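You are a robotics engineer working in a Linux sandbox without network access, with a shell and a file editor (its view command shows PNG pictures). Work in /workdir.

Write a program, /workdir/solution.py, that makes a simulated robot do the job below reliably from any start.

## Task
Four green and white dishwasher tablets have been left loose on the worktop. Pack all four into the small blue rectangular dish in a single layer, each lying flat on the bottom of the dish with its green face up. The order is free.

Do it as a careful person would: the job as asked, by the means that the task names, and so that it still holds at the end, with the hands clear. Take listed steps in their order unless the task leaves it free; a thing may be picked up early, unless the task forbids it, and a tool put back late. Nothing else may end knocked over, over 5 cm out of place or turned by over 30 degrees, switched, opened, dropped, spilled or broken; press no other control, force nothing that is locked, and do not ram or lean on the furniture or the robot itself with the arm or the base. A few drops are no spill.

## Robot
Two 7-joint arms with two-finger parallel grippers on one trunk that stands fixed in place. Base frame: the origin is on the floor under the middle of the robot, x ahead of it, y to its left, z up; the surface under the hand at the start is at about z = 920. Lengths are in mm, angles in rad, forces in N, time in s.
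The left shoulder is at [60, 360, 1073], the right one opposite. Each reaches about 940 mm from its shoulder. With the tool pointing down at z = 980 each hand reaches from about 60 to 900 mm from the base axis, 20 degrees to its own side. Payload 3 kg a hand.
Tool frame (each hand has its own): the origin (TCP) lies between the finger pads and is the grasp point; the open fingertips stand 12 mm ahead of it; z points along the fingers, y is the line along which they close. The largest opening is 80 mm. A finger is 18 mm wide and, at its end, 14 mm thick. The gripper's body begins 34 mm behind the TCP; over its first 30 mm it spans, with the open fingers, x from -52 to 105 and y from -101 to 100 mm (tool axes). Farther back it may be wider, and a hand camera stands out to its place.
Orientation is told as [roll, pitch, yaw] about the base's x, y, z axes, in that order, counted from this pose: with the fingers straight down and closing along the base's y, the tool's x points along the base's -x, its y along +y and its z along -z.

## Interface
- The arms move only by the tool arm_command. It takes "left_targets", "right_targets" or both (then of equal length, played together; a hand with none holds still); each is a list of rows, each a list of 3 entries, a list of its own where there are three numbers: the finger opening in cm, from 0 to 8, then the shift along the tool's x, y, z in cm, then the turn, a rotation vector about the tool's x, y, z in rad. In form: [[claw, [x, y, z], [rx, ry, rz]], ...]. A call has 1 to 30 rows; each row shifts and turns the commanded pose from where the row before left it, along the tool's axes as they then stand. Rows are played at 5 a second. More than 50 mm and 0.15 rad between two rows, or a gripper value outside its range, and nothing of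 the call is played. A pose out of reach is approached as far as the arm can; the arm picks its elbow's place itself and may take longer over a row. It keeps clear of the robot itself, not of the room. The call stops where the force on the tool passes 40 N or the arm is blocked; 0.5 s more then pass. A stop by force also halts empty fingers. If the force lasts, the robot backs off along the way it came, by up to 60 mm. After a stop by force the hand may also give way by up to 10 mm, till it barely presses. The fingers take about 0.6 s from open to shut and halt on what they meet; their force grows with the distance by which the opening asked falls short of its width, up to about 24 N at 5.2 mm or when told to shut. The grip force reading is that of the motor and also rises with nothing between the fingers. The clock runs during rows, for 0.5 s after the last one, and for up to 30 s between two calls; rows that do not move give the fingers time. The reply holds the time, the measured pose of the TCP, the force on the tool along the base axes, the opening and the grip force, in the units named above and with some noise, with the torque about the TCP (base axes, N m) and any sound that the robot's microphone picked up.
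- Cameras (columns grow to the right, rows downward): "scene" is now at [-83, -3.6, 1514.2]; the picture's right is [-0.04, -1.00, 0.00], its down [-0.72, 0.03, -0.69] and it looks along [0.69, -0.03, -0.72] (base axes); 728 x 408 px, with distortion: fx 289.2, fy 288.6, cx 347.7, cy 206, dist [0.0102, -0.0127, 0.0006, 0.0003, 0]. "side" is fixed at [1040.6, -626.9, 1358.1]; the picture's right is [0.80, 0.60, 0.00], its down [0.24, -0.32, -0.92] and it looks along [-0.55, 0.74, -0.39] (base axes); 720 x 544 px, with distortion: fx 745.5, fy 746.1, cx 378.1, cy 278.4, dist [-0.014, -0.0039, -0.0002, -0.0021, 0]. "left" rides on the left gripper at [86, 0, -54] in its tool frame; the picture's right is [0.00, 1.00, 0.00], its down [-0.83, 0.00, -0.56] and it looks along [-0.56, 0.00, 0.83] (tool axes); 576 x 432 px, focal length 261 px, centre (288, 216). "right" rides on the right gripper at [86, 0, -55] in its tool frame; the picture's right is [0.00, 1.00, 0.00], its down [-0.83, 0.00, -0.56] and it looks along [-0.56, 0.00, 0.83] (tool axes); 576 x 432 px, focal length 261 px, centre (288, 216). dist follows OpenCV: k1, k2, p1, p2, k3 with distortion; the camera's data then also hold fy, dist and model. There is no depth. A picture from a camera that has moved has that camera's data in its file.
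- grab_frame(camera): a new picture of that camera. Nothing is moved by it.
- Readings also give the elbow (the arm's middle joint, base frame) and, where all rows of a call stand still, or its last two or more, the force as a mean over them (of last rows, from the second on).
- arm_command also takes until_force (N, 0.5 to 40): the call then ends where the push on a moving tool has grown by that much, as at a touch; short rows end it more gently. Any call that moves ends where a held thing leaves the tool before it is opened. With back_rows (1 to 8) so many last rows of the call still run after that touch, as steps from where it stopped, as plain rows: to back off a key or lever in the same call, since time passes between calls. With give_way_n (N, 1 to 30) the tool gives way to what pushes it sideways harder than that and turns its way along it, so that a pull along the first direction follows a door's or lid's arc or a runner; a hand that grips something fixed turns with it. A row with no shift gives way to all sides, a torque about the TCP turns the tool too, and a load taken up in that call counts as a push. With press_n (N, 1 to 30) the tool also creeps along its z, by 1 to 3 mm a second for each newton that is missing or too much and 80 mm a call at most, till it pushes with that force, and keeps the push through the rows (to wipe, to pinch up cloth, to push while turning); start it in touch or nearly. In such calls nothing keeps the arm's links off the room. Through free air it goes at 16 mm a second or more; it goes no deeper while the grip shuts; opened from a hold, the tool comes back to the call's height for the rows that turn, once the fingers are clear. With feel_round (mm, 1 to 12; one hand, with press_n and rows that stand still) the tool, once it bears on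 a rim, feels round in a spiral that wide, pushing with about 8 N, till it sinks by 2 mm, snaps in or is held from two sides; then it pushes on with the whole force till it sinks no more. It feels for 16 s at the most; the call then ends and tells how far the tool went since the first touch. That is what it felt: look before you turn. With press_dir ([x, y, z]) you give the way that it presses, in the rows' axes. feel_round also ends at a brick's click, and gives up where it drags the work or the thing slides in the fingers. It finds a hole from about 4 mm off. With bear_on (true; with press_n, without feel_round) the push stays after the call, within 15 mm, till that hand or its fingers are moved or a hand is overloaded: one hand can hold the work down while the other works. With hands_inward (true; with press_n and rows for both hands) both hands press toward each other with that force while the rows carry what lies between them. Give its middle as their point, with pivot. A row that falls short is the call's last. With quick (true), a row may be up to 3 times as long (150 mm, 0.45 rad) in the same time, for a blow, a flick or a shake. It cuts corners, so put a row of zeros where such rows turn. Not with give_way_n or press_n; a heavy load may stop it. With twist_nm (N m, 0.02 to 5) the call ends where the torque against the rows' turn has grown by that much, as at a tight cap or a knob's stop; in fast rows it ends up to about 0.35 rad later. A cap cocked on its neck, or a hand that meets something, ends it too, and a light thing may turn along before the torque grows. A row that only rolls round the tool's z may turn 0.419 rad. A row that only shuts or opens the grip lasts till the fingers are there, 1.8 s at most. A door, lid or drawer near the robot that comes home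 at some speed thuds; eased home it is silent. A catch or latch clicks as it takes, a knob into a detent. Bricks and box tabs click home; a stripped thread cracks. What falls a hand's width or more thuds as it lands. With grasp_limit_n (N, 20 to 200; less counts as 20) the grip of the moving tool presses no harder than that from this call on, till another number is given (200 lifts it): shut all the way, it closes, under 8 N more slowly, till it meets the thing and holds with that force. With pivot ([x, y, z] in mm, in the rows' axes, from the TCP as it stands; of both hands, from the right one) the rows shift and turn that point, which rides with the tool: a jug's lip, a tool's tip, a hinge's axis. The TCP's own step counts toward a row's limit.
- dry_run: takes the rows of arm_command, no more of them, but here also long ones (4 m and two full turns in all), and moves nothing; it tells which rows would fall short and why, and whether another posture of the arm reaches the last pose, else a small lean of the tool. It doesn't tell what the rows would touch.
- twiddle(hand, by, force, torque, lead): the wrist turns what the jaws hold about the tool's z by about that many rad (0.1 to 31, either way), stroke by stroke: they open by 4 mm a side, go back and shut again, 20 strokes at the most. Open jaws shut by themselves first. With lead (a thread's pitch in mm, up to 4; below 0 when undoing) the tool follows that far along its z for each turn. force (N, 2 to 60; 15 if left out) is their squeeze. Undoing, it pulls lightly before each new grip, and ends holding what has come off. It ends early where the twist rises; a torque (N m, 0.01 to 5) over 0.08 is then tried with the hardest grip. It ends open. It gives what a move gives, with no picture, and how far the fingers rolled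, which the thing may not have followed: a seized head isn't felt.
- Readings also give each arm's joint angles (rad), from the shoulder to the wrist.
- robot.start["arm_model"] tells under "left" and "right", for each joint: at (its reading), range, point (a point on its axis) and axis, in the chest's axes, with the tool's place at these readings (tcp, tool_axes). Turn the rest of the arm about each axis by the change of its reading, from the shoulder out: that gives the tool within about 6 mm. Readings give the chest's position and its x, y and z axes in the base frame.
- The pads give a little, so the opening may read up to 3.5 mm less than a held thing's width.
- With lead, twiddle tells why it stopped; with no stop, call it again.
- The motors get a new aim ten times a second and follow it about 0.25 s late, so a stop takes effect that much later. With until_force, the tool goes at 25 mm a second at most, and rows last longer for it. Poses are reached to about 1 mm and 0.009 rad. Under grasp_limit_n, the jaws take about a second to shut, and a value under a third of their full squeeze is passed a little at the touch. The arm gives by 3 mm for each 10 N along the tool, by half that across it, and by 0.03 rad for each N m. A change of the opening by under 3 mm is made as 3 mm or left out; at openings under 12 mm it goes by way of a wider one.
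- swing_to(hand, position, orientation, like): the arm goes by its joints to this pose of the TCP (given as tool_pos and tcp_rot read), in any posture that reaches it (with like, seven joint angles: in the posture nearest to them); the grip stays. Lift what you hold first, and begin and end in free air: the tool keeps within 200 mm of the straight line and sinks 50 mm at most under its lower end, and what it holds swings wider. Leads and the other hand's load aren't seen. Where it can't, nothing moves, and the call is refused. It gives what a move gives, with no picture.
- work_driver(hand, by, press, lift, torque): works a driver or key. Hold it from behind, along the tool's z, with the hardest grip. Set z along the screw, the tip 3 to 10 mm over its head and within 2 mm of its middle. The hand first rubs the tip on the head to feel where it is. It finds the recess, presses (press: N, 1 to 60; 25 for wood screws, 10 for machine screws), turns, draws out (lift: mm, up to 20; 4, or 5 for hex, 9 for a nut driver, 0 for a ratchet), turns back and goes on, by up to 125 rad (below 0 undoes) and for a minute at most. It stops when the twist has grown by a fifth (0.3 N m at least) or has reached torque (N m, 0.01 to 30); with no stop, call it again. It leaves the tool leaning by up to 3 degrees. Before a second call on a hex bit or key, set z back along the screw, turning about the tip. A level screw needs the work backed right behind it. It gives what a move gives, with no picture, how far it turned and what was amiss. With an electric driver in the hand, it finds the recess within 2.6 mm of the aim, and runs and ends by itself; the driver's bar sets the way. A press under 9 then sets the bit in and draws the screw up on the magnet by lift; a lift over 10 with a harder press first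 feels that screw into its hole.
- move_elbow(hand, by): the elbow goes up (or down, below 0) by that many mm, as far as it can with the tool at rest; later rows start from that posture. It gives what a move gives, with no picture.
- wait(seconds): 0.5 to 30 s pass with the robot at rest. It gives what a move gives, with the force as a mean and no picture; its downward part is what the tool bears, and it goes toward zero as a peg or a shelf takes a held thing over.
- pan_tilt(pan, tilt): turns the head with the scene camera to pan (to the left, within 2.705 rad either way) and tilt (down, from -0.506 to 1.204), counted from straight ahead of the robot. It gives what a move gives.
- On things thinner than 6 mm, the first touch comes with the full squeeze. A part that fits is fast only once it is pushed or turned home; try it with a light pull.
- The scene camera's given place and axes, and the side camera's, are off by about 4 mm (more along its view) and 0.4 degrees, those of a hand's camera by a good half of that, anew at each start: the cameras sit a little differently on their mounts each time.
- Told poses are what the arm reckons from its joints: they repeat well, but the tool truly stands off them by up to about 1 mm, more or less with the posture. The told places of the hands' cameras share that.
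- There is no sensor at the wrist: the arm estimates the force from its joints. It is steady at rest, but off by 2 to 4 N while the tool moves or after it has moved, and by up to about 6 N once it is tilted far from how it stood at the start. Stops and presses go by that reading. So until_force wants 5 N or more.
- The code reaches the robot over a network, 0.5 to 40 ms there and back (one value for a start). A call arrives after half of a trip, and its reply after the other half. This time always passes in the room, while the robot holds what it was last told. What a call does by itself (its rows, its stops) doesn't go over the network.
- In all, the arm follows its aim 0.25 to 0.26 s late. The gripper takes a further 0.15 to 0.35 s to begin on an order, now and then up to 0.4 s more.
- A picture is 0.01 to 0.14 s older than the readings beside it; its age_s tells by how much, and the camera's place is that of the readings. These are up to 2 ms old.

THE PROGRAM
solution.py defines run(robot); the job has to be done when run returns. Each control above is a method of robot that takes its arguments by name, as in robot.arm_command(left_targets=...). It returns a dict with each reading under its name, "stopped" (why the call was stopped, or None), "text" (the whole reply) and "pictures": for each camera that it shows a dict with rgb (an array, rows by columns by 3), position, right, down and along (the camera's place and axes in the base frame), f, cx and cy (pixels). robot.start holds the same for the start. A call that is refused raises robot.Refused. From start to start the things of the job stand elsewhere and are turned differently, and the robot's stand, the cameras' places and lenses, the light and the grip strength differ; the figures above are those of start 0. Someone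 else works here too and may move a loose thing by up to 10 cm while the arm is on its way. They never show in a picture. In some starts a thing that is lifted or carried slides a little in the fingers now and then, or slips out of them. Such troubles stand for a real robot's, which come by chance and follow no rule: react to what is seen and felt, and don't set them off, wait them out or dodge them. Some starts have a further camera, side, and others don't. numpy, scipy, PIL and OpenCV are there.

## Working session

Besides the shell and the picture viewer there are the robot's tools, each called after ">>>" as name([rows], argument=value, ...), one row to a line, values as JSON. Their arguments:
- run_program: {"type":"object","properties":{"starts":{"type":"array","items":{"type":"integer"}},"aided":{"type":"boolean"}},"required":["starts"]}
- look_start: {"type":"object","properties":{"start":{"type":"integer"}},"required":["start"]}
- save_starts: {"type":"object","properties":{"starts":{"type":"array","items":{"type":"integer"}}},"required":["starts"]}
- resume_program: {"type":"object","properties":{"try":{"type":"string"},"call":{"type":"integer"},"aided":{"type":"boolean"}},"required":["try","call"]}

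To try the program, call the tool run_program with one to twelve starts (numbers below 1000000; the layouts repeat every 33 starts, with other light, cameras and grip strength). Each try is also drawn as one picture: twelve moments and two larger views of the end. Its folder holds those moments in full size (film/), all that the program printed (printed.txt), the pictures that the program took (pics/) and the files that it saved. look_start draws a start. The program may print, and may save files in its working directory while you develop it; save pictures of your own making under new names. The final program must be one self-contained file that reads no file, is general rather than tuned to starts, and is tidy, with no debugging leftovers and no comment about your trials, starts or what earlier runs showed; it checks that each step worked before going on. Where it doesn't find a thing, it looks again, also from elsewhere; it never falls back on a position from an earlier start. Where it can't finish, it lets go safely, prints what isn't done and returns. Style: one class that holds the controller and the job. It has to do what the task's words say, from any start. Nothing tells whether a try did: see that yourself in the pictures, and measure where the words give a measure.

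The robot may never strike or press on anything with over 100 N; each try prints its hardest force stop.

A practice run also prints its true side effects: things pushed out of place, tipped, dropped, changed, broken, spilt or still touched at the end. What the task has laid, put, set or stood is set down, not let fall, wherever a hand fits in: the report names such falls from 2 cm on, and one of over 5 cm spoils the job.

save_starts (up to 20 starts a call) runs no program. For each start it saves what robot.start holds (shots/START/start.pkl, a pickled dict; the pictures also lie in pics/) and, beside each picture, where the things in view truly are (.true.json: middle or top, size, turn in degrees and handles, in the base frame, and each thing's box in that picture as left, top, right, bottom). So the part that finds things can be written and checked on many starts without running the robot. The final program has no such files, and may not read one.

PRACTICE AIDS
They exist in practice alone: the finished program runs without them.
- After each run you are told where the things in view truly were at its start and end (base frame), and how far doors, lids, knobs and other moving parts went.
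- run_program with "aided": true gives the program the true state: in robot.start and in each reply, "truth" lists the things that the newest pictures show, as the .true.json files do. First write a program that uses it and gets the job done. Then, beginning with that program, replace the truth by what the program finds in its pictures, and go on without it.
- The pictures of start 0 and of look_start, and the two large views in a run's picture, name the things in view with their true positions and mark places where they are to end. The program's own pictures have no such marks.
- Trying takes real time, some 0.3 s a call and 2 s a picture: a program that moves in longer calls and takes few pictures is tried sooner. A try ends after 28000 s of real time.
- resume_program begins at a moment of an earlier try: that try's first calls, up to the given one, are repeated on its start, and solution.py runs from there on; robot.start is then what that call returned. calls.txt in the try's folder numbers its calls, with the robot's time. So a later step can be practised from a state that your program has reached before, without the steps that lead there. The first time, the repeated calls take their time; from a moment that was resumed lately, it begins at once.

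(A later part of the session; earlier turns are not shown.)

>>> run_program(starts=[135,161,162,163,164,166,169,173], aided=true)

```text
start 135: the program ran to its end; ended at 242 s after 153 calls; force stops 0; side effects: none; picture: runs/017_start135/film.png
truly, at the start (base frame, mm): dishwasher tablet middle [671.0, 272.0, 927.0], turned -23.0 degrees; tablet dish top [750.0, 72.0, 924.0], turned -14.0 degrees; dishwasher tablet middle [603.0, 183.0, 927.0], turned 48.0 degrees; dishwasher tablet middle [633.0, 54.0, 927.0], turned 25.0 degrees; dishwasher tablet middle [523.0, -69.0, 927.0], turned -61.0 degrees; spoon middle [748.0, 360.0, 929.0], turned -97.0 degrees; coffee tin lid middle [805.0, 205.0, 988.0], turned -90.0 degrees; ground coffee tin middle [805.0, 205.0, 955.0], turned -90.0 degrees; teaspoon middle [815.0, 375.0, 927.0], turned -76.0 degrees; dish brush middle [750.0, -180.0, 940.0], turned -88.0 degrees; tablet dish middle [750.0, 72.0, 934.0], turned -14.0 degrees; mug middle [798.0, 525.0, 967.0], turned 155.0 degrees; kettle switch middle [893.0, 207.0, 958.0], turned to 0.0 degrees (shut 0.0, open 14.0); kitchen scale tare button middle [899.0, 430.0, 939.0], slid to -0.0 (shut 0.0, open 2.0); left hot plate heat dial middle [843.0, -40.0, 963.0], turned to 210.0 degrees (shut 210.0, open 0.0); kettle lid middle [991.0, 259.0, 1135.0], turned to -0.0 degrees (shut 0.0, open 82.0)
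truly, at the end (base frame, mm): dishwasher tablet middle [771.0, 54.0, 931.0], turned -82.0 degrees; tablet dish top [750.0, 72.0, 924.0], turned -14.0 degrees; dishwasher tablet middle [745.0, 89.0, 931.0], turned -33.0 degrees; dishwasher tablet middle [732.0, 58.0, 931.0], turned 84.0 degrees; dishwasher tablet middle [703.0, 63.0, 931.0], turned -101.0 degrees; spoon middle [748.0, 360.0, 929.0], turned -97.0 degrees; tumbler middle [755.0, 645.0, 966.0], turned -90.0 degrees
truly, parts that move: kettle switch turns from 0 (shut) to 14 (open) degrees: 0 at the start, 0 to 0 on the way, 0 at the end; kitchen scale tare button slides from 0 (shut) to 2 (open) mm: -0 at the start, -0 to -0 on the way, -0 at the end; left hot plate heat dial turns from 210 (shut) to 0 (open) degrees: 210 at the start, 210 to 210 on the way, 210 at the end; kettle lid turns from 0 (shut) to 82 (open) degrees: -0 at the start, -0 to -0 on the way, -0 at the end; right hot plate heat dial turns from 210 (shut) to 0 (open) degrees: 210 at the start, 210 to 210 on the way, 210 at the end; store cupboard drawer slides from 0 (shut) to 585 (open) mm: 0 at the start, 0 to 0 on the way, 0 at the end; top drawer slides from 0 (shut) to 585 (open) mm: 0 at the start, 0 to 0 on the way, 0 at the end
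All four tablets lie flat in the dish, green face up.

start 161: the program ran to its end; ended at 335 s after 205 calls; force stops 0; side effects: none; picture: runs/017_start161/film.png
truly, at the start (base frame, mm): dishwasher tablet middle [586.0, 124.0, 927.0], turned -112.0 degrees; tablet dish top [802.0, 7.0, 924.0], turned -69.0 degrees; dishwasher tablet middle [700.0, 68.0, 927.0], turned 98.0 degrees; dishwasher tablet middle [686.0, -28.0, 927.0], turned -30.0 degrees; dishwasher tablet middle [717.0, -244.0, 927.0], turned -109.0 degrees; dish brush middle [800.0, -230.0, 940.0], turned -88.0 degrees; coffee tin lid middle [855.0, 155.0, 988.0], turned -90.0 degrees; spoon middle [798.0, 310.0, 929.0], turned -97.0 degrees; ground coffee tin middle [855.0, 155.0, 955.0], turned -90.0 degrees; right hot plate heat dial middle [893.0, -320.0, 963.0], turned to 210.0 degrees (shut 210.0, open 0.0); left hot plate heat dial middle [893.0, -90.0, 963.0], turned to 210.0 degrees (shut 210.0, open 0.0); teaspoon middle [865.0, 325.0, 927.0], turned -76.0 degrees; tablet dish middle [802.0, 7.0, 934.0], turned -69.0 degrees; mug middle [848.0, 475.0, 967.0], turned 155.0 degrees; kettle switch middle [943.0, 157.0, 958.0], turned to 0.0 degrees (shut 0.0, open 14.0); kettle lid middle [1041.0, 209.0, 1135.0], turned to -0.0 degrees (shut 0.0, open 82.0)
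truly, at the end (base frame, mm): dishwasher tablet middle [783.0, 39.0, 931.0], turned 4.0 degrees; tablet dish top [765.0, 13.0, 924.0], turned -86.0 degrees; dishwasher tablet middle [785.0, 8.0, 931.0], turned -176.0 degrees; dishwasher tablet middle [743.0, 1.0, 931.0], turned 5.0 degrees; dishwasher tablet middle [769.0, -26.0, 931.0], turned -176.0 degrees
truly, parts that move: right hot plate heat dial turns from 210 (shut) to 0 (open) degrees: 210 at the start, 210 to 210 on the way, 210 at the end; left hot plate heat dial turns from 210 (shut) to 0 (open) degrees: 210 at the start, 210 to 210 on the way, 210 at the end; kettle switch turns from 0 (shut) to 14 (open) degrees: 0 at the start, 0 to 0 on the way, 0 at the end; kettle lid turns from 0 (shut) to 82 (open) degrees: -0 at the start, -0 to -0 on the way, -0 at the end; store cupboard drawer slides from 0 (shut) to 585 (open) mm: 0 at the start, 0 to 0 on the way, 0 at the end; top drawer slides from 0 (shut) to 585 (open) mm: 0 at the start, 0 to 0 on the way, 0 at the end
All four tablets lie flat in the dish, green face up.

start 162: the program ran to its end; ended at 456 s after 256 calls; force stops 0; side effects: none; picture: runs/017_start162/film.png
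truly, at the start (base frame, mm): dishwasher tablet middle [479.0, 61.0, 927.0], turned 11.0 degrees; tablet dish top [715.0, -30.0, 924.0], turned -90.0 degrees; dishwasher tablet middle [635.0, -73.0, 927.0], turned -36.0 degrees; dishwasher tablet middle [520.0, -132.0, 927.0], turned -6.0 degrees; dishwasher tablet middle [415.0, -259.0, 927.0], turned 140.0 degrees; coffee tin lid middle [755.0, 105.0, 988.0], turned -90.0 degrees; spoon middle [698.0, 260.0, 929.0], turned -97.0 degrees; ground coffee tin middle [755.0, 105.0, 955.0], turned -90.0 degrees; teaspoon middle [765.0, 275.0, 927.0], turned -76.0 degrees; mug middle [748.0, 425.0, 967.0], turned 155.0 degrees; dish brush middle [700.0, -280.0, 940.0], turned -88.0 degrees; kettle switch middle [843.0, 107.0, 958.0], turned to 0.0 degrees (shut 0.0, open 14.0); kettle lid middle [941.0, 159.0, 1135.0], turned to -0.0 degrees (shut 0.0, open 82.0); tablet dish middle [715.0, -30.0, 934.0], turned -90.0 degrees; kitchen scale tare button middle [849.0, 330.0, 939.0], slid to -0.0 (shut 0.0, open 2.0); kettle middle [940.0, 132.0, 1034.0], turned -90.0 degrees
truly, at the end (base frame, mm): dishwasher tablet middle [711.0, -24.0, 931.0], turned -80.0 degrees; tablet dish top [716.0, -30.0, 924.0], turned -90.0 degrees; dishwasher tablet middle [744.0, -48.0, 931.0], turned -90.0 degrees; dishwasher tablet middle [713.0, -59.0, 931.0], turned -179.0 degrees; dishwasher tablet middle [714.0, 11.0, 931.0], turned -170.0 degrees; tumbler middle [705.0, 545.0, 966.0], turned -90.0 degrees; dish brush middle [700.0, -280.0, 940.0], turned -88.0 degrees; mug middle [748.0, 425.0, 967.0], turned 155.0 degrees; spoon middle [698.0, 260.0, 929.0], turned -97.0 degrees; espresso cup middle [755.0, 640.0, 948.0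], turned -140.0 degrees
truly, parts that move: kettle switch turns from 0 (shut) to 14 (open) degrees: 0 at the start, 0 to 0 on the way, 0 at the end; kettle lid turns from 0 (shut) to 82 (open) degrees: -0 at the start, -0 to -0 on the way, -0 at the end; kitchen scale tare button slides from 0 (shut) to 2 (open) mm: -0 at the start, -0 to -0 on the way, -0 at the end; right hot plate heat dial turns from 210 (shut) to 0 (open) degrees: 210 at the start, 210 to 210 on the way, 210 at the end; left hot plate heat dial turns from 210 (shut) to 0 (open) degrees: 210 at the start, 210 to 210 on the way, 210 at the end; store cupboard drawer slides from 0 (shut) to 585 (open) mm: 0 at the start, 0 to 0 on the way, 0 at the end; top drawer slides from 0 (shut) to 585 (open) mm: 0 at the start, 0 to 0 on the way, 0 at the end
All four tablets lie flat in the dish, green face up.

start 163: the program ran to its end; ended at 493 s after 296 calls; force stops 0; side effects: none; picture: runs/017_start163/film.png
truly, at the start (base frame, mm): dishwasher tablet middle [561.0, 133.0, 927.0], turned -60.0 degrees; tablet dish top [724.0, 12.0, 924.0], turned -114.0 degrees; dishwasher tablet middle [602.0, 15.0, 927.0], turned 100.0 degrees; dishwasher tablet middle [602.0, -38.0, 927.0], turned 68.0 degrees; dishwasher tablet middle [597.0, -176.0, 927.0], turned -13.0 degrees; coffee tin lid middle [805.0, 155.0, 988.0], turned -90.0 degrees; spoon middle [748.0, 310.0, 929.0], turned -97.0 degrees; ground coffee tin middle [805.0, 155.0, 955.0], turned -90.0 degrees; dish brush middle [750.0, -230.0, 940.0], turned -88.0 degrees; teaspoon middle [815.0, 325.0, 927.0], turned -76.0 degrees; kettle lid middle [991.0, 209.0, 1135.0], turned to -0.0 degrees (shut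 0.0, open 82.0); kettle switch middle [893.0, 157.0, 958.0], turned to 0.0 degrees (shut 0.0, open 14.0); mug middle [798.0, 475.0, 967.0], turned 155.0 degrees; tablet dish middle [724.0, 12.0, 934.0], turned -114.0 degrees; kitchen scale tare button middle [899.0, 380.0, 939.0], slid to -0.0 (shut 0.0, open 2.0); left hot plate heat dial middle [843.0, -90.0, 963.0], turned to 210.0 degrees (shut 210.0, open 0.0)
truly, at the end (base frame, mm): dishwasher tablet middle [737.0, 10.0, 931.0], turned -102.0 degrees; tablet dish top [724.0, 12.0, 924.0], turned -114.0 degrees; dishwasher tablet middle [739.0, 50.0, 931.0], turned 156.0 degrees; dishwasher tablet middle [708.0, -26.0, 931.0], turned 157.0 degrees; dishwasher tablet middle [704.0, 20.0, 931.0], turned 66.0 degrees; tumbler middle [755.0, 595.0, 966.0], turned -90.0 degrees
truly, parts that move: kettle lid turns from 0 (shut) to 82 (open) degrees: -0 at the start, -0 to -0 on the way, -0 at the end; kettle switch turns from 0 (shut) to 14 (open) degrees: 0 at the start, 0 to 0 on the way, 0 at the end; kitchen scale tare button slides from 0 (shut) to 2 (open) mm: -0 at the start, -0 to -0 on the way, -0 at the end; left hot plate heat dial turns from 210 (shut) to 0 (open) degrees: 210 at the start, 210 to 210 on the way, 210 at the end; right hot plate heat dial turns from 210 (shut) to 0 (open) degrees: 210 at the start, 210 to 210 on the way, 210 at the end; store cupboard drawer slides from 0 (shut) to 585 (open) mm: 0 at the start, 0 to 0 on the way, 0 at the end; top drawer slides from 0 (shut) to 585 (open) mm: 0 at the start, 0 to 0 on the way, 0 at the end
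All four tablets lie flat in the dish, green face up.

start 164: the program ran to its end; ended at 309 s after 178 calls; force stops 0; side effects: none; picture: runs/017_start164/film.png
truly, at the start (base frame, mm): dishwasher tablet middle [625.0, 130.0, 927.0], turned -113.0 degrees; tablet dish top [758.0, 13.0, 924.0], turned -19.0 degrees; dishwasher tablet middle [648.0, 26.0, 927.0], turned 118.0 degrees; dishwasher tablet middle [679.0, -116.0, 927.0], turned 16.0 degrees; dishwasher tablet middle [675.0, -214.0, 927.0], turned 39.0 degrees; coffee tin lid middle [805.0, 155.0, 988.0], turned -90.0 degrees; spoon middle [748.0, 310.0, 929.0], turned -97.0 degrees; ground coffee tin middle [805.0, 155.0, 955.0], turned -90.0 degrees; tablet dish middle [758.0, 13.0, 934.0], turned -19.0 degrees; dish brush middle [750.0, -230.0, 940.0], turned -88.0 degrees; teaspoon middle [815.0, 325.0, 927.0], turned -76.0 degrees; kettle switch middle [893.0, 157.0, 958.0], turned to 0.0 degrees (shut 0.0, open 14.0); right hot plate heat dial middle [843.0, -320.0, 963.0], turned to 210.0 degrees (shut 210.0, open 0.0); kettle lid middle [991.0, 209.0, 1135.0], turned to -0.0 degrees (shut 0.0, open 82.0); mug middle [798.0, 475.0, 967.0], turned 155.0 degrees; kettle middle [990.0, 181.0, 1034.0], turned -90.0 degrees
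truly, at the end (base frame, mm): dishwasher tablet middle [734.0, 0.0, 931.0], turned -29.0 degrees; tablet dish top [758.0, 13.0, 924.0], turned -19.0 degrees; dishwasher tablet middle [731.0, 43.0, 931.0], turned 148.0 degrees; dishwasher tablet middle [769.0, 21.0, 931.0], turned 47.0 degrees; dishwasher tablet middle [791.0, 0.0, 931.0], turned 51.0 degrees; tumbler middle [755.0, 595.0, 966.0], turned -90.0 degrees
truly, parts that move: kettle switch turns from 0 (shut) to 14 (open) degrees: 0 at the start, 0 to 0 on the way, 0 at the end; right hot plate heat dial turns from 210 (shut) to 0 (open) degrees: 210 at the start, 210 to 210 on the way, 210 at the end; kettle lid turns from 0 (shut) to 82 (open) degrees: -0 at the start, -0 to -0 on the way, -0 at the end; left hot plate heat dial turns from 210 (shut) to 0 (open) degrees: 210 at the start, 210 to 210 on the way, 210 at the end; store cupboard drawer slides from 0 (shut) to 585 (open) mm: 0 at the start, 0 to 0 on the way, 0 at the end; top drawer slides from 0 (shut) to 585 (open) mm: 0 at the start, 0 to 0 on the way, 0 at the end; kitchen scale tare button slides from 0 (shut) to 2 (open) mm: -0 at the start, -0 to -0 on the way, -0 at the end
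All four tablets lie flat in the dish, green face up.

start 166: the program ran to its end; ended at 547 s after 315 calls; force stops 0; side effects: none; picture: runs/017_start166/film.png
truly, at the start (base frame, mm): dishwasher tablet middle [607.0, 268.0, 927.0], turned -22.0 degrees; tablet dish top [701.0, 68.0, 924.0], turned 70.0 degrees; dishwasher tablet middle [565.0, 150.0, 927.0], turned -102.0 degrees; dishwasher tablet middle [566.0, -38.0, 927.0], turned 119.0 degrees; dishwasher tablet middle [558.0, -135.0, 927.0], turned -95.0 degrees; dish brush middle [700.0, -180.0, 940.0], turned -88.0 degrees; left hot plate heat dial middle [793.0, -40.0, 963.0], turned to 210.0 degrees (shut 210.0, open 0.0); right hot plate heat dial middle [793.0, -270.0, 963.0], turned to 210.0 degrees (shut 210.0, open 0.0); coffee tin lid middle [755.0, 205.0, 988.0], turned -90.0 degrees; tablet dish middle [701.0, 68.0, 934.0], turned 70.0 degrees; spoon middle [698.0, 360.0, 929.0], turned -97.0 degrees; ground coffee tin middle [755.0, 205.0, 955.0], turned -90.0 degrees; hot plate middle [935.0, -155.0, 962.0], turned -90.0 degrees; teaspoon middle [765.0, 375.0, 927.0], turned -76.0 degrees; kettle switch middle [843.0, 207.0, 958.0], turned to 0.0 degrees (shut 0.0, open 14.0)
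truly, at the end (base frame, mm): dishwasher tablet middle [693.0, 66.0, 931.0], turned -109.0 degrees; tablet dish top [702.0, 67.0, 924.0], turned 70.0 degrees; dishwasher tablet middle [682.0, 31.0, 931.0], turned -110.0 degrees; dishwasher tablet middle [715.0, 40.0, 931.0], turned 70.0 degrees; dishwasher tablet middle [713.0, 94.0, 931.0], turned -15.0 degrees; spoon middle [698.0, 360.0, 929.0], turned -97.0 degrees; tumbler middle [705.0, 645.0, 966.0], turned -90.0 degrees; mug middle [748.0, 525.0, 967.0], turned 155.0 degrees
truly, parts that move: left hot plate heat dial turns from 210 (shut) to 0 (open) degrees: 210 at the start, 210 to 210 on the way, 210 at the end; right hot plate heat dial turns from 210 (shut) to 0 (open) degrees: 210 at the start, 210 to 210 on the way, 210 at the end; kettle switch turns from 0 (shut) to 14 (open) degrees: 0 at the start, 0 to 0 on the way, 0 at the end; kettle lid turns from 0 (shut) to 82 (open) degrees: -0 at the start, -0 to -0 on the way, -0 at the end; store cupboard drawer slides from 0 (shut) to 585 (open) mm: 0 at the start, 0 to 0 on the way, 0 at the end; kitchen scale tare button slides from 0 (shut) to 2 (open) mm: -0 at the start, -0 to -0 on the way, -0 at the end; top drawer slides from 0 (shut) to 585 (open) mm: 0 at the start, 0 to 0 on the way, 0 at the end
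All four tablets lie flat in the dish, green face up.

start 169: the program ran to its end; ended at 384 s after 217 calls; force stops 0; side effects: none; picture: runs/017_start169/film.png
truly, at the start (base frame, mm): dishwasher tablet middle [555.0, 146.0, 927.0], turned -15.0 degrees; tablet dish top [715.0, 20.0, 924.0], turned -90.0 degrees; dishwasher tablet middle [587.0, 34.0, 927.0], turned 54.0 degrees; dishwasher tablet middle [584.0, -25.0, 927.0], turned 80.0 degrees; dishwasher tablet middle [424.0, -135.0, 927.0], turned 61.0 degrees; coffee tin lid middle [755.0, 155.0, 988.0], turned -90.0 degrees; spoon middle [698.0, 310.0, 929.0], turned -97.0 degrees; dish brush middle [700.0, -230.0, 940.0], turned -88.0 degrees; ground coffee tin middle [755.0, 155.0, 955.0], turned -90.0 degrees; teaspoon middle [765.0, 325.0, 927.0], turned -76.0 degrees; right hot plate heat dial middle [793.0, -320.0, 963.0], turned to 210.0 degrees (shut 210.0, open 0.0); kettle lid middle [941.0, 209.0, 1135.0], turned to -0.0 degrees (shut 0.0, open 82.0); mug middle [748.0, 475.0, 967.0], turned 155.0 degrees; kettle switch middle [843.0, 157.0, 958.0], turned to 0.0 degrees (shut 0.0, open 14.0); left hot plate heat dial middle [793.0, -90.0, 963.0], turned to 210.0 degrees (shut 210.0, open 0.0); tablet dish middle [715.0, 20.0, 934.0], turned -90.0 degrees
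truly, at the end (base frame, mm): dishwasher tablet middle [731.0, 40.0, 931.0], turned 6.0 degrees; tablet dish top [715.0, 20.0, 924.0], turned -90.0 degrees; dishwasher tablet middle [695.0, -6.0, 931.0], turned 1.0 degrees; dishwasher tablet middle [693.0, 41.0, 931.0], turned 0.0 degrees; dishwasher tablet middle [735.0, -5.0, 931.0], turned 0.0 degrees; tumbler middle [705.0, 595.0, 966.0], turned -90.0 degrees; mug middle [748.0, 475.0, 967.0], turned 155.0 degrees; spoon middle [698.0, 310.0, 929.0], turned -97.0 degrees; dish brush middle [700.0, -230.0, 940.0], turned -88.0 degrees
truly, parts that move: right hot plate heat dial turns from 210 (shut) to 0 (open) degrees: 210 at the start, 210 to 210 on the way, 210 at the end; kettle lid turns from 0 (shut) to 82 (open) degrees: -0 at the start, -0 to -0 on the way, -0 at the end; kettle switch turns from 0 (shut) to 14 (open) degrees: 0 at the start, 0 to 0 on the way, 0 at the end; left hot plate heat dial turns from 210 (shut) to 0 (open) degrees: 210 at the start, 210 to 210 on the way, 210 at the end; top drawer slides from 0 (shut) to 585 (open) mm: 0 at the start, 0 to 0 on the way, 0 at the end; kitchen scale tare button slides from 0 (shut) to 2 (open) mm: -0 at the start, -0 to -0 on the way, -0 at the end; store cupboard drawer slides from 0 (shut) to 585 (open) mm: 0 at the start, 0 to 0 on the way, 0 at the end
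All four tablets lie flat in the dish, green face up.

start 173: the program ran to its end; ended at 152 s after 87 calls; force stops 0; side effects: none; picture: runs/017_start173/film.png
truly, at the start (base frame, mm): dishwasher tablet middle [520.0, 200.0, 927.0], turned -90.0 degrees; tablet dish top [613.0, 67.0, 924.0], turned -79.0 degrees; dishwasher tablet middle [590.0, 170.0, 927.0], turned 160.0 degrees; dishwasher tablet middle [495.0, 8.0, 927.0], turned -160.0 degrees; dishwasher tablet middle [594.0, -118.0, 927.0], turned -118.0 degrees; dish brush middle [700.0, -180.0, 940.0], turned -88.0 degrees; coffee tin lid middle [755.0, 205.0, 988.0], turned -90.0 degrees; tablet dish middle [613.0, 67.0, 934.0], turned -79.0 degrees; spoon middle [698.0, 360.0, 929.0], turned -97.0 degrees; right hot plate heat dial middle [793.0, -270.0, 963.0], turned to 210.0 degrees (shut 210.0, open 0.0); ground coffee tin middle [755.0, 205.0, 955.0], turned -90.0 degrees; left hot plate heat dial middle [793.0, -40.0, 963.0], turned to 210.0 degrees (shut 210.0, open 0.0); teaspoon middle [765.0, 375.0, 927.0], turned -76.0 degrees; kettle switch middle [843.0, 207.0, 958.0], turned to 0.0 degrees (shut 0.0, open 14.0); kettle lid middle [941.0, 259.0, 1135.0], turned to -0.0 degrees (shut 0.0, open 82.0); store cupboard drawer middle [664.0, -132.0, 723.0], slid to 0.0 (shut 0.0, open 585.0)
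truly, at the end (base frame, mm): dishwasher tablet middle [590.0, 64.0, 931.0], turned -79.0 degrees; tablet dish top [612.0, 67.0, 924.0], turned -79.0 degrees; dishwasher tablet middle [629.0, 100.0, 931.0], turned -169.0 degrees; dishwasher tablet middle [595.0, 103.0, 931.0], turned 101.0 degrees; dishwasher tablet middle [633.0, 47.0, 931.0], turned -55.0 degrees; spoon middle [698.0, 360.0, 929.0], turned -97.0 degrees; tumbler middle [705.0, 645.0, 966.0], turned -90.0 degrees; mug middle [748.0, 525.0, 967.0], turned 155.0 degrees
truly, parts that move: right hot plate heat dial turns from 210 (shut) to 0 (open) degrees: 210 at the start, 210 to 210 on the way, 210 at the end; left hot plate heat dial turns from 210 (shut) to 0 (open) degrees: 210 at the start, 210 to 210 on the way, 210 at the end; kettle switch turns from 0 (shut) to 14 (open) degrees: 0 at the start, 0 to 0 on the way, 0 at the end; kettle lid turns from 0 (shut) to 82 (open) degrees: -0 at the start, -0 to -0 on the way, -0 at the end; store cupboard drawer slides from 0 (shut) to 585 (open) mm: 0 at the start, 0 to 0 on the way, 0 at the end; top drawer slides from 0 (shut) to 585 (open) mm: 0 at the start, 0 to 0 on the way, 0 at the end
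All four tablets lie flat in the dish, green face up.
```

```bash
cd /workdir; wc -l dev/main.py; sed -n 1,420p dev/main.py
```

```text
1479 dev/main.py
"""Pack four dishwasher tablets flat, green face up and in one layer into the blue dish.

Lengths are in mm, angles in rad, all in the base frame unless told otherwise.
A hand pose is (x, y, z, yaw, pitch): the camera looks along the heading `yaw`, the fingers
close across it, and `pitch` leans them forward about their closing line.
A place of the dish or of a tablet is (x, y, yaw), with `yaw` along its long side.
"""
from itertools import product
from types import SimpleNamespace as Record

import cv2
import numpy as np
from scipy import ndimage
from scipy.optimize import least_squares
from scipy.spatial.transform import Rotation

# The things of the job.
COUNT = 4
WORKTOP = 920.0
LENGTH, WIDTH, THICKNESS = SIZE = np.array([35.0, 25.0, 13.0])
DISH_OUTSIDE = (65.0, 45.0, 14.5)  # half length, half width, corner radius
DISH_INSIDE = (62.0, 42.0, 11.5)
DISH_FLOOR, DISH_RIM = WORKTOP + 4.0, WORKTOP + 28.0

# The robot.
SIDE = {"left": 1, "right": -1}
CAMERA = np.array([86.0, 0.0, -54.5])
MAX_STRETCH = 706.0  # shoulder to wrist, a little short of a straight arm
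MAX_CROSSING = 170.0  # over the middle, towards the other hand
YAW_RANGE = (-3.3, 1.75)  # of the left hand, counted from the line away from its shoulder
PITCHES = {0.0: 0.0, -0.21: 0.008, 0.21: 0.015, -0.42: 0.03, 0.42: 0.06}  # with their costs
ROLL_PITCHES = (0.52, 0.35, 0.2, 0.0, -0.2, -0.4, -0.6, -0.8)  # for righting a tablet
TIP_GAP = 2.5  # fingertips above the underside of a held tablet
RELEASE_GAP = 2.0  # between pad and tablet on letting go
HOVER = 45.0
GUARD_FORCE = 8.0

# The map of what stands on the worktop.
CELL, LEVEL = 2.0, 4.0
MAP_ORIGIN = np.array([280.0, -500.0, WORKTOP])
MAP_SHAPE = (36, 500, 400)  # levels, y, x
OVERHANG = 18  # nothing begins in mid-air above this level
FAR = 40.0  # clearances are not told apart beyond this

# Margins.
MIN_CLEARANCE = 5.0
GOOD_MARGIN, MIN_MARGIN = 3.0, 1.0
DISH_SHIFT, DISH_TURN = 38.0, 0.3
MAX_SLIDE = 13.0  # of a tablet in the fingers, with the tilt that may come of it
MAX_STEPS = 40


def rotation(yaw, pitch=0.0):
    """The tool's axes as columns."""
    cy, sy, cp, sp = np.cos(yaw), np.sin(yaw), np.cos(pitch), np.sin(pitch)
    return np.array([[-cy * cp, -sy, cy * sp], [-sy * cp, cy, sy * sp], [-sp, 0.0, -cp]])


def heading(yaw):
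    return np.array([np.cos(yaw), np.sin(yaw)])


def to_world(place, points):
    """Points given in the frame of a place (x, y, yaw); a third column is left as it is."""
    points = np.array(points, float)
    c, s = heading(place[2])
    points[..., :2] = points[..., :2] @ [[c, s], [-s, c]] + place[:2]
    return points


def lying(place, base, shape):
    """The points of a shape that stands at a place and height."""
    return to_world(place, shape) + [0, 0, base]


def to_local(place, points):
    c, s = heading(place[2])
    return (np.asarray(points)[..., :2] - place[:2]) @ [[c, -s], [s, c]]


def half_turn(angle):
    """The smallest turn that looks the same on a rectangle."""
    return (angle + np.pi / 2) % np.pi - np.pi / 2


def place_gap(a, b, radius):
    """How far a thing of that radius is moved from one place to the other."""
    return np.hypot(*(a[:2] - b[:2])) + radius * abs(half_turn(a[2] - b[2]))


def ring(half_length, half_width, radius, z, count=5):
    """Points round a rectangle with rounded corners."""
    angle = np.linspace(0, np.pi / 2, count)
    arc = [half_length - radius, half_width - radius] + radius * heading(angle).T
    loop = np.vstack([arc, arc[::-1] * [-1, 1], -arc, arc[::-1] * [1, -1]])
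    return np.c_[loop, np.full(len(loop), z)]


def ring_distance(points, half_length, half_width, radius):
    """Signed distance to a rectangle with rounded corners, negative inside."""
    a = np.abs(points[..., 0]) - half_length + radius
    b = np.abs(points[..., 1]) - half_width + radius
    return np.hypot(np.maximum(a, 0), np.maximum(b, 0)) + np.minimum(np.maximum(a, b), 0) - radius


def hull_distance(points, corners):
    """Signed distance to the convex hull of the corners, negative inside."""
    hull = corners[cv2.convexHull(corners.astype(np.float32), returnPoints=False)[:, 0]]
    edges = np.roll(hull, -1, 0) - hull
    normals = edges[:, ::-1] * [1, -1] / np.linalg.norm(edges, axis=1)[:, None]
    return (points @ normals.T - (hull * normals).sum(1)).max(1)


def box_edges(low, high, step=10.0):
    """Points along the edges of a box."""
    low, high = np.minimum(low, high), np.maximum(low, high)
    axes = [np.linspace(a, b, int(np.ceil((b - a) / step)) + 1) for a, b in zip(low, high)]
    points = np.stack(np.meshgrid(*axes), -1).reshape(-1, 3)
    return points[((points == low) | (points == high)).sum(1) >= 2]


def tablet_surface(step):
    """Patches that cover a tablet: their middles (from its own), and their normals scaled by their areas."""
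    counts = np.ceil(SIZE / step).astype(int)
    cells = np.array(list(product(*map(range, counts))))
    middles, normals = [], []
    for axis, sign in product(range(3), (-1, 1)):
        face = (cells[cells[:, axis] == 0] + 0.5) / counts - 0.5
        face[:, axis] = sign / 2
        middles.append(face * SIZE)
        normals.append(np.tile(sign * np.eye(3)[axis] * SIZE.prod() / SIZE[axis] / len(face), (len(face), 1)))
    return np.vstack(middles), np.vstack(normals)


def footprint(place, half_length=LENGTH / 2, half_width=WIDTH / 2):
    """The rectangle that a thing takes up at a place."""
    return (*place[:2], *heading(place[2]), half_length, half_width)


def box_gap(a, b):
    """Gap between rectangles (x, y, cos, sin, half length, half width); arrays broadcast."""
    dx, dy = b[0] - a[0], b[1] - a[1]
    c, s = np.abs(a[2] * b[2] + a[3] * b[3]), np.abs(a[2] * b[3] - a[3] * b[2])
    gaps = []
    for p, q in ((a, b), (b, a)):
        gaps.append(np.abs(dx * p[2] + dy * p[3]) - p[4] - q[4] * c - q[5] * s)
        gaps.append(np.abs(dy * p[2] - dx * p[3]) - p[5] - q[4] * s - q[5] * c)
    return np.maximum(np.maximum(gaps[0], gaps[1]), np.maximum(gaps[2], gaps[3]))


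def risk(margin, scale=1.5):
    """A cost that is 1 at a touch and falls off quickly with the margin."""
    ratio = margin / scale
    return np.exp(-np.clip(ratio, 0, 30)) - np.minimum(ratio, 0)


DISH_SHAPE = np.vstack([ring(65.2, 45.2, 13.9, DISH_RIM - 1.7, 7), ring(63.8, 43.8, 12.5, WORKTOP + 2, 7)])
TABLET_SHAPE = np.vstack([ring(15.2, 10.2, 1.0, THICKNESS, 3)] + [ring(17.3, 12.3, 2.3, z, 3) for z in (11.1, 8.3, 1.0)])
GREEN_SHAPE = TABLET_SHAPE[:36]
TOP_FACE = np.array(list(product(np.linspace(-16, 16, 9), np.linspace(-11, 11, 9), [THICKNESS])))
BLOCK = box_edges(-SIZE / 2, SIZE / 2, 7.0)
BODY = np.vstack([
    box_edges((-20, -101, -34), (20, 101, -35), 12), box_edges((-28, -103, -64), (28, 103, -65), 25),
    box_edges((-52, -17, -45), (-30, 17, -80), 18),
    CAMERA + box_edges((-13, -13, 0), (13, 13, -26), 13) @ [[0, 1, 0], [-0.83, 0, -0.56], [-0.56, 0, 0.83]]])


class TabletPacker:
    """Finds the dish and the tablets with the hand cameras, and packs one tablet after another."""

    def __init__(self, robot):
        self.robot = robot
        self.readings = robot.start
        self.aim = {hand: self.measured(hand) for hand in SIDE}
        self.pose = {hand: np.r_[self.aim[hand][0], robot.start[hand + "_tcp_rot"][2], 0.0] for hand in SIDE}
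        self.opening = {hand: 80.0 for hand in SIDE}
        self.mount = {hand: np.zeros(6) for hand in SIDE}
        self.held = None
        self.dish = None
        self.dish_slid = np.zeros(3)  # by the robot, in all
        self.tablets = []
        self.unconfirmed = []  # were packed, but did not show clearly at the last look
        self.failures = []
        self.doubt = None  # a spot where a tablet may have come to lie in any way
        self.hand = "left"
        self.front_edge = self.find_front_edge(robot.start["pictures"]["scene"])
        self.clear_map()
        self.random = np.random.default_rng(0)

    # ------------------------------------------------------------------ moving

    def measured(self, hand):
        turn = Rotation.from_euler("xyz", self.readings[hand + "_tcp_rot"]).as_matrix()
        return np.array(self.readings[hand + "_tool_pos"], float), turn @ rotation(0.0)

    def move(self, hand, *goals, opening=None, step=35.0, **options):
        """Goes straight from pose to pose. True if the last one was reached without a stop."""
        if opening is not None:
            self.opening[hand] = opening
        poses = [self.pose[hand]]
        for goal in goals:
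            way = goal - poses[-1]
            count = int(np.ceil(max(np.linalg.norm(way[:3]) / step, np.linalg.norm(way[3:]) / 0.13) - 1e-6))
            if count > 0:
                poses += list(np.linspace(poses[-1], goal, count + 1)[1:]) + [goal]
        poses = poses[1:] or poses
        for first in range(0, len(poses), 30):
            if not self.play(hand, poses[first:first + 30], options):
                return False
        return True

    def play(self, hand, poses, options):
        """Sends poses as rows, and keeps track of the pose that the arm is aiming at."""
        position, axes = self.aim[hand]
        rows = []
        for pose in poses:
            new_axes = rotation(*pose[3:])
            shift = axes.T @ (pose[:3] - position) / 10
            turn = Rotation.from_matrix(axes.T @ new_axes).as_rotvec()
            rows.append([self.opening[hand] / 10, shift.tolist(), turn.tolist()])
            position, axes = pose[:3], new_axes
        self.readings = self.robot.arm_command(**{hand + "_targets": rows}, **options)
        true_position, true_axes = self.measured(hand)
        error = Rotation.from_matrix(axes.T @ true_axes)
        on_track = np.linalg.norm(true_position - position) < 2.5 and error.magnitude() < 0.02
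        if on_track and not self.readings["stopped"]:
            drift = Rotation.from_rotvec(0.3 * error.as_rotvec()).as_matrix()
            self.aim[hand] = (position + 0.3 * (true_position - position), axes @ drift)
            self.pose[hand] = poses[-1].copy()
            return True
        near = min([self.pose[hand], *poses], key=lambda pose: np.linalg.norm(pose[:3] - true_position)
                   + 100 * np.linalg.norm(rotation(*pose[3:]) - true_axes))
        yaw = near[3] + half_turn(np.arctan2(-true_axes[0, 1], true_axes[1, 1]) - near[3])
        self.aim[hand] = (true_position, true_axes)
        self.pose[hand] = np.r_[true_position, yaw, np.arcsin(-true_axes[2, 0])]
        return False

    def grip(self, hand, opening):
        """Moves the fingers alone and tells their opening."""
        self.move(hand, opening=opening)
        return self.readings[hand + "_grip_width"]

    def lower(self, hand, goal):
        """Lines up over the goal and comes down on it, stopping at a touch."""
        above = np.r_[goal[:2], self.pose[hand][2], goal[3:]]
        return self.move(hand, above) and self.move(hand, goal, step=5.0, until_force=GUARD_FORCE)

    def rise(self, hand, by):
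        return self.move(hand, self.pose[hand] + [0, 0, by, 0, 0], step=20.0)

    def travel(self, hand, goal, opening=None):
        """Takes the hand to a pose by a clear way, with the other hand out of the way."""
        self.hand = hand
        for other in SIDE:
            if other != hand:
                self.park(other)
        return self.move(hand, *self.route(hand, goal), opening=opening, step=25.0 if self.held else 40.0)

    def park(self, hand):
        goal = np.array([380.0, SIDE[hand] * 480.0, WORKTOP + 200, 0.0, 0.0])
        if np.linalg.norm(self.pose[hand] - goal) > 1:
            self.move(hand, *self.route(hand, goal), step=45.0)

    # ------------------------------------------------------------------ reach and clearance

    @staticmethod
    def stretch(hand, position, axes):
        """Distance from the shoulder to the wrist."""
        offset = position - 207 * axes[:, 2] - [60.0, SIDE[hand] * 360.0, 1073.0]
        along = offset @ axes[:, 2]
        return np.hypot(along, np.sqrt((offset ** 2).sum(-1) - along ** 2) - 88)

    @staticmethod
    def wrist_yaw(hand, position, yaw):
        """The yaw, by whole turns within the wrist's range if it can be, and whether it is."""
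        outward = np.arctan2(position[..., 1] - SIDE[hand] * 360.0, position[..., 0] - 60.0)
        twist = (SIDE[hand] * (yaw - outward) - YAW_RANGE[0]) % (2 * np.pi) + YAW_RANGE[0]
        return outward + SIDE[hand] * twist, twist <= YAW_RANGE[1]

    def reaches(self, hand, position, yaw, pitch):
        """Whether the hand gets to that pose and to the one that hovers over it."""
        stretch = self.stretch(hand, position + [0, 0, HOVER], rotation(yaw, pitch))
        own_side = SIDE[hand] * position[..., 1] > -MAX_CROSSING
        return (stretch < MAX_STRETCH) & own_side & self.wrist_yaw(hand, position, yaw)[1]

    @staticmethod
    def fingers(opening):
        """Points on both fingers in the tool frame."""
        levels = np.array([8.0, 4, 0, -4, -8, -12, -17, -22, -28, -34])
        thicknesses = np.interp(-levels, (-12, 9, 26), (14, 18, 27))
        widths = np.interp(-levels, (9, 26), (9, 11))
        shank = [(side * width, share * thickness, z) for z, thickness, width in zip(levels, thicknesses, widths)
                 for side, share in ((-1, 0), (-1, 0.5), (-1, 1), (0, 1), (1, 1), (1, 0.5), (1, 0))]
        finger = np.vstack([box_edges((-9, 0, 12), (9, 14, 12), 3.0), shank]) + [0, opening / 2, 0]
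        return np.vstack([finger, finger * [1, -1, 1]])

    @staticmethod
    def grip_offset(pitch, yaw):
        """From the middle of a tablet's underside to the TCP that holds it."""
        depth = 12 * np.cos(pitch) + 9 * abs(np.sin(pitch))
        return np.r_[-7 * np.sin(pitch) * heading(yaw), TIP_GAP + depth]

    def clearance(self, points, dish=None, tablets=()):
        """Least distance of points (..., n, 3) from the mapped things, the dish and the tablets."""
        if self.distances is None:
            self.distances = self.map_distances()
        index = np.rint((points - MAP_ORIGIN) / [CELL, CELL, LEVEL]).astype(np.int32)
        z, y, x = (np.clip(index[..., 2 - k], 0, MAP_SHAPE[k] - 1) for k in range(3))
        gaps = np.where(index[..., 2] < MAP_SHAPE[0], self.distances[z, y, x], FAR)
        low = points[..., 2] < DISH_RIM + 20
        near, nearest = points[low], gaps[low]
        if dish is not None:
            local = to_local(dish, near)
            beside = np.maximum(ring_distance(local, *DISH_OUTSIDE), -ring_distance(local, *DISH_INSIDE))
            nearest = np.minimum(nearest, np.hypot(np.maximum(beside, 0), np.maximum(near[:, 2] - DISH_RIM, 0)))
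        for tablet in tablets:
            beside = ring_distance(to_local(tablet.place, near), LENGTH / 2, WIDTH / 2, 0)
            above = near[:, 2] - tablet.base - THICKNESS
            nearest = np.minimum(nearest, np.hypot(np.maximum(beside, 0), np.maximum(above, 0)))
        gaps[low] = nearest
        return gaps.min(-1)

    def route(self, hand, goal):
        """The lowest and shortest clear way to a pose, or else the clearest one."""
        shape = [BODY, self.fingers(self.opening[hand])]
        if self.held and self.held.hand == hand:
            shape.append(self.held.envelope)
        shape = np.vstack(shape)
        known = {}

        def leg(a, b):
            """The least clearance on a straight stretch, and the sum of its risks."""
            key = (a.tobytes(), b.tobytes())
            if key not in known:
                count = int(np.linalg.norm(b[:3] - a[:3]) / 8 + np.linalg.norm(b[3:] - a[3:]) / 0.07) + 2
                poses = [(pose[:3], rotation(*pose[3:])) for pose in np.linspace(a, b, count)]
                excess = max(self.stretch(hand, *pose) for pose in poses) - MAX_STRETCH - 6
                if excess > 0:
                    known[key] = (-excess, 100 + excess)
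                else:
                    points = np.array([position + shape @ axes.T for position, axes in poses])
                    gaps = self.clearance(points, self.dish, self.tablets)
                    known[key] = (gaps.min(), risk(gaps, 3.0).sum())
            return known[key]

        start = self.pose[hand]
        detours = [np.zeros(5)] + [np.r_[length * heading(angle), 0, 0, 0]
                                   for length in (60, 130) for angle in (np.pi, 2.4, -2.4)]
        tried = []
        for level in DISH_RIM + np.array([24, 33, 45, 60, 80, 105, 130]):
            up, over = (np.r_[pose[:2], max(pose[2], level), pose[3:]] for pose in (start, goal))
            ways = [[up, up + a, over + b, over, goal] for a, b in product(detours, detours)]
            ways.sort(key=lambda way: np.linalg.norm(np.diff(way, axis=0)[:, :3], axis=1).sum())
            needed = np.clip(min(leg(up, up)[0], leg(goal, goal)[0]) - 1, 3, MIN_CLEARANCE + 3)
            for way in ways:
                gaps, risks = zip(*(leg(a, b) for a, b in zip(way, way[1:])))
                if min(gaps) >= needed:
                    return way
                tried.append((sum(risks), way))
        return min(tried, key=lambda option: option[0])[1]

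    # ------------------------------------------------------------------ pictures

    @staticmethod
    def classify(picture):
        """Masks of the wood and of what is green, blue or pale; the wood's own tint tells the colour cast."""
        rgb = cv2.GaussianBlur(picture["rgb"].astype(np.float32), (0, 0), 0.8)
        red, green, blue = np.moveaxis(np.log(rgb + 4), 2, 0)
        warm, yellow = red - green, green - blue
        brown = (warm > 0.05) & (warm < 0.45) & (yellow > 0.15) & (yellow < 0.7)
        usual = [np.median(value[brown]) for value in (warm, yellow, green)] if brown.mean() > 0.03 else (0.2, 0.3, 5)
        warmer, yellower, lighter = warm - usual[0], yellow - usual[1], green - usual[2]
        is_wood = (np.abs(warmer - 0.3 * yellower) < 0.09) & (yellower > -0.08) & (yellower < 0.3) & (lighter > -1.3)
        glaring = (rgb[..., 1] > 215) & (yellow > -0.005)
        greenish = (warm < -0.12) & (glaring | ((warmer < -0.38) & (yellower - 0.85 * warmer > 0.22)))
        is_green = greenish & (rgb[..., 1] > 0.45 * cv2.dilate(rgb[..., 1] * greenish, np.ones((17, 17))))
        is_blue = ~is_green & (warm + yellow < -0.06) & (warmer + yellower < -0.6) & (warmer < -0.28) & (lighter > -2)
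        is_wood = cv2.morphologyEx(is_wood.astype(np.uint8), cv2.MORPH_CLOSE, np.ones((3, 3)))
        is_pale = (is_wood == 0) & ~is_green & ~is_blue & (warmer < 0.08) & (lighter > -1.8)
        return Record(wood=is_wood, green=is_green.astype(np.uint8), blue=is_blue.astype(np.uint8), pale=is_pale,
                      greenish=greenish, greenness=rgb @ np.float32([-1, 2, -1]), blueness=rgb @ np.float32([-1, 0, 1]))

    def find_front_edge(self, picture):
        """The x of the worktop's front edge, from the head camera."""
        wood = self.classify(picture).wood
        rows, columns = np.nonzero(cv2.morphologyEx(wood, cv2.MORPH_OPEN, np.ones((5, 5))))
        rays = (picture["along"] + np.outer((columns - picture["cx"]) / picture["f"], picture["right"])
                + np.outer((rows - picture["cy"]) / picture["f"], picture["down"]))
        rays = rays[rays[:, 2] < -0.1]
        spots = picture["position"] + rays * (WORKTOP - picture["position"][2]) / rays[:, 2:]
        counts, edges = np.histogram(spots[np.abs(spots[:, 1]) < 200, 0], np.arange(330.0, 700.0, 10.0))
        return edges[np.argmax(counts > 0.4 * counts.max())]

    def make_view(self, hand, picture):
        view = Record(hand=hand, picture=picture, tool=self.measured(hand),
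                      opening=self.readings[hand + "_grip_width"], **vars(self.classify(picture)))
        self.aim_view(view)
        return view

    def camera_matrix(self, view, mount):
        picture = view.picture
        axes = np.array([picture["right"], picture["down"], picture["along"]])
        lens = np.array([[picture["f"], 0, picture["cx"] - 0.5], [0, picture["f"], picture["cy"] - 0.5], [0, 0, 1]])
        turn = Rotation.from_rotvec(mount[3:] / 500).as_matrix()
        return lens @ turn @ np.c_[axes, -axes @ picture["position"] - mount[:3]]

    def aim_view(self, view):
        """Applies the camera's calibration, and masks what the hand itself hides."""
        view.matrix = self.camera_matrix(view, self.mount[view.hand])
        position, axes = view.tool
        view.hidden = np.ones_like(view.wood)
        view.hidden[3:-14, 3:-3] = 0
        for finger in np.split(self.fingers(view.opening), 2):
            view.hidden |= self.silhouette(view, position + finger @ axes.T, 6)
        if self.held and self.held.hand == view.hand:
            view.hidden |= self.silhouette(view, position + self.held.envelope @ axes.T, 8)

    @staticmethod
    def project(matrix, points):
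        image = points @ matrix[:, :3].T + matrix[:, 3]
```

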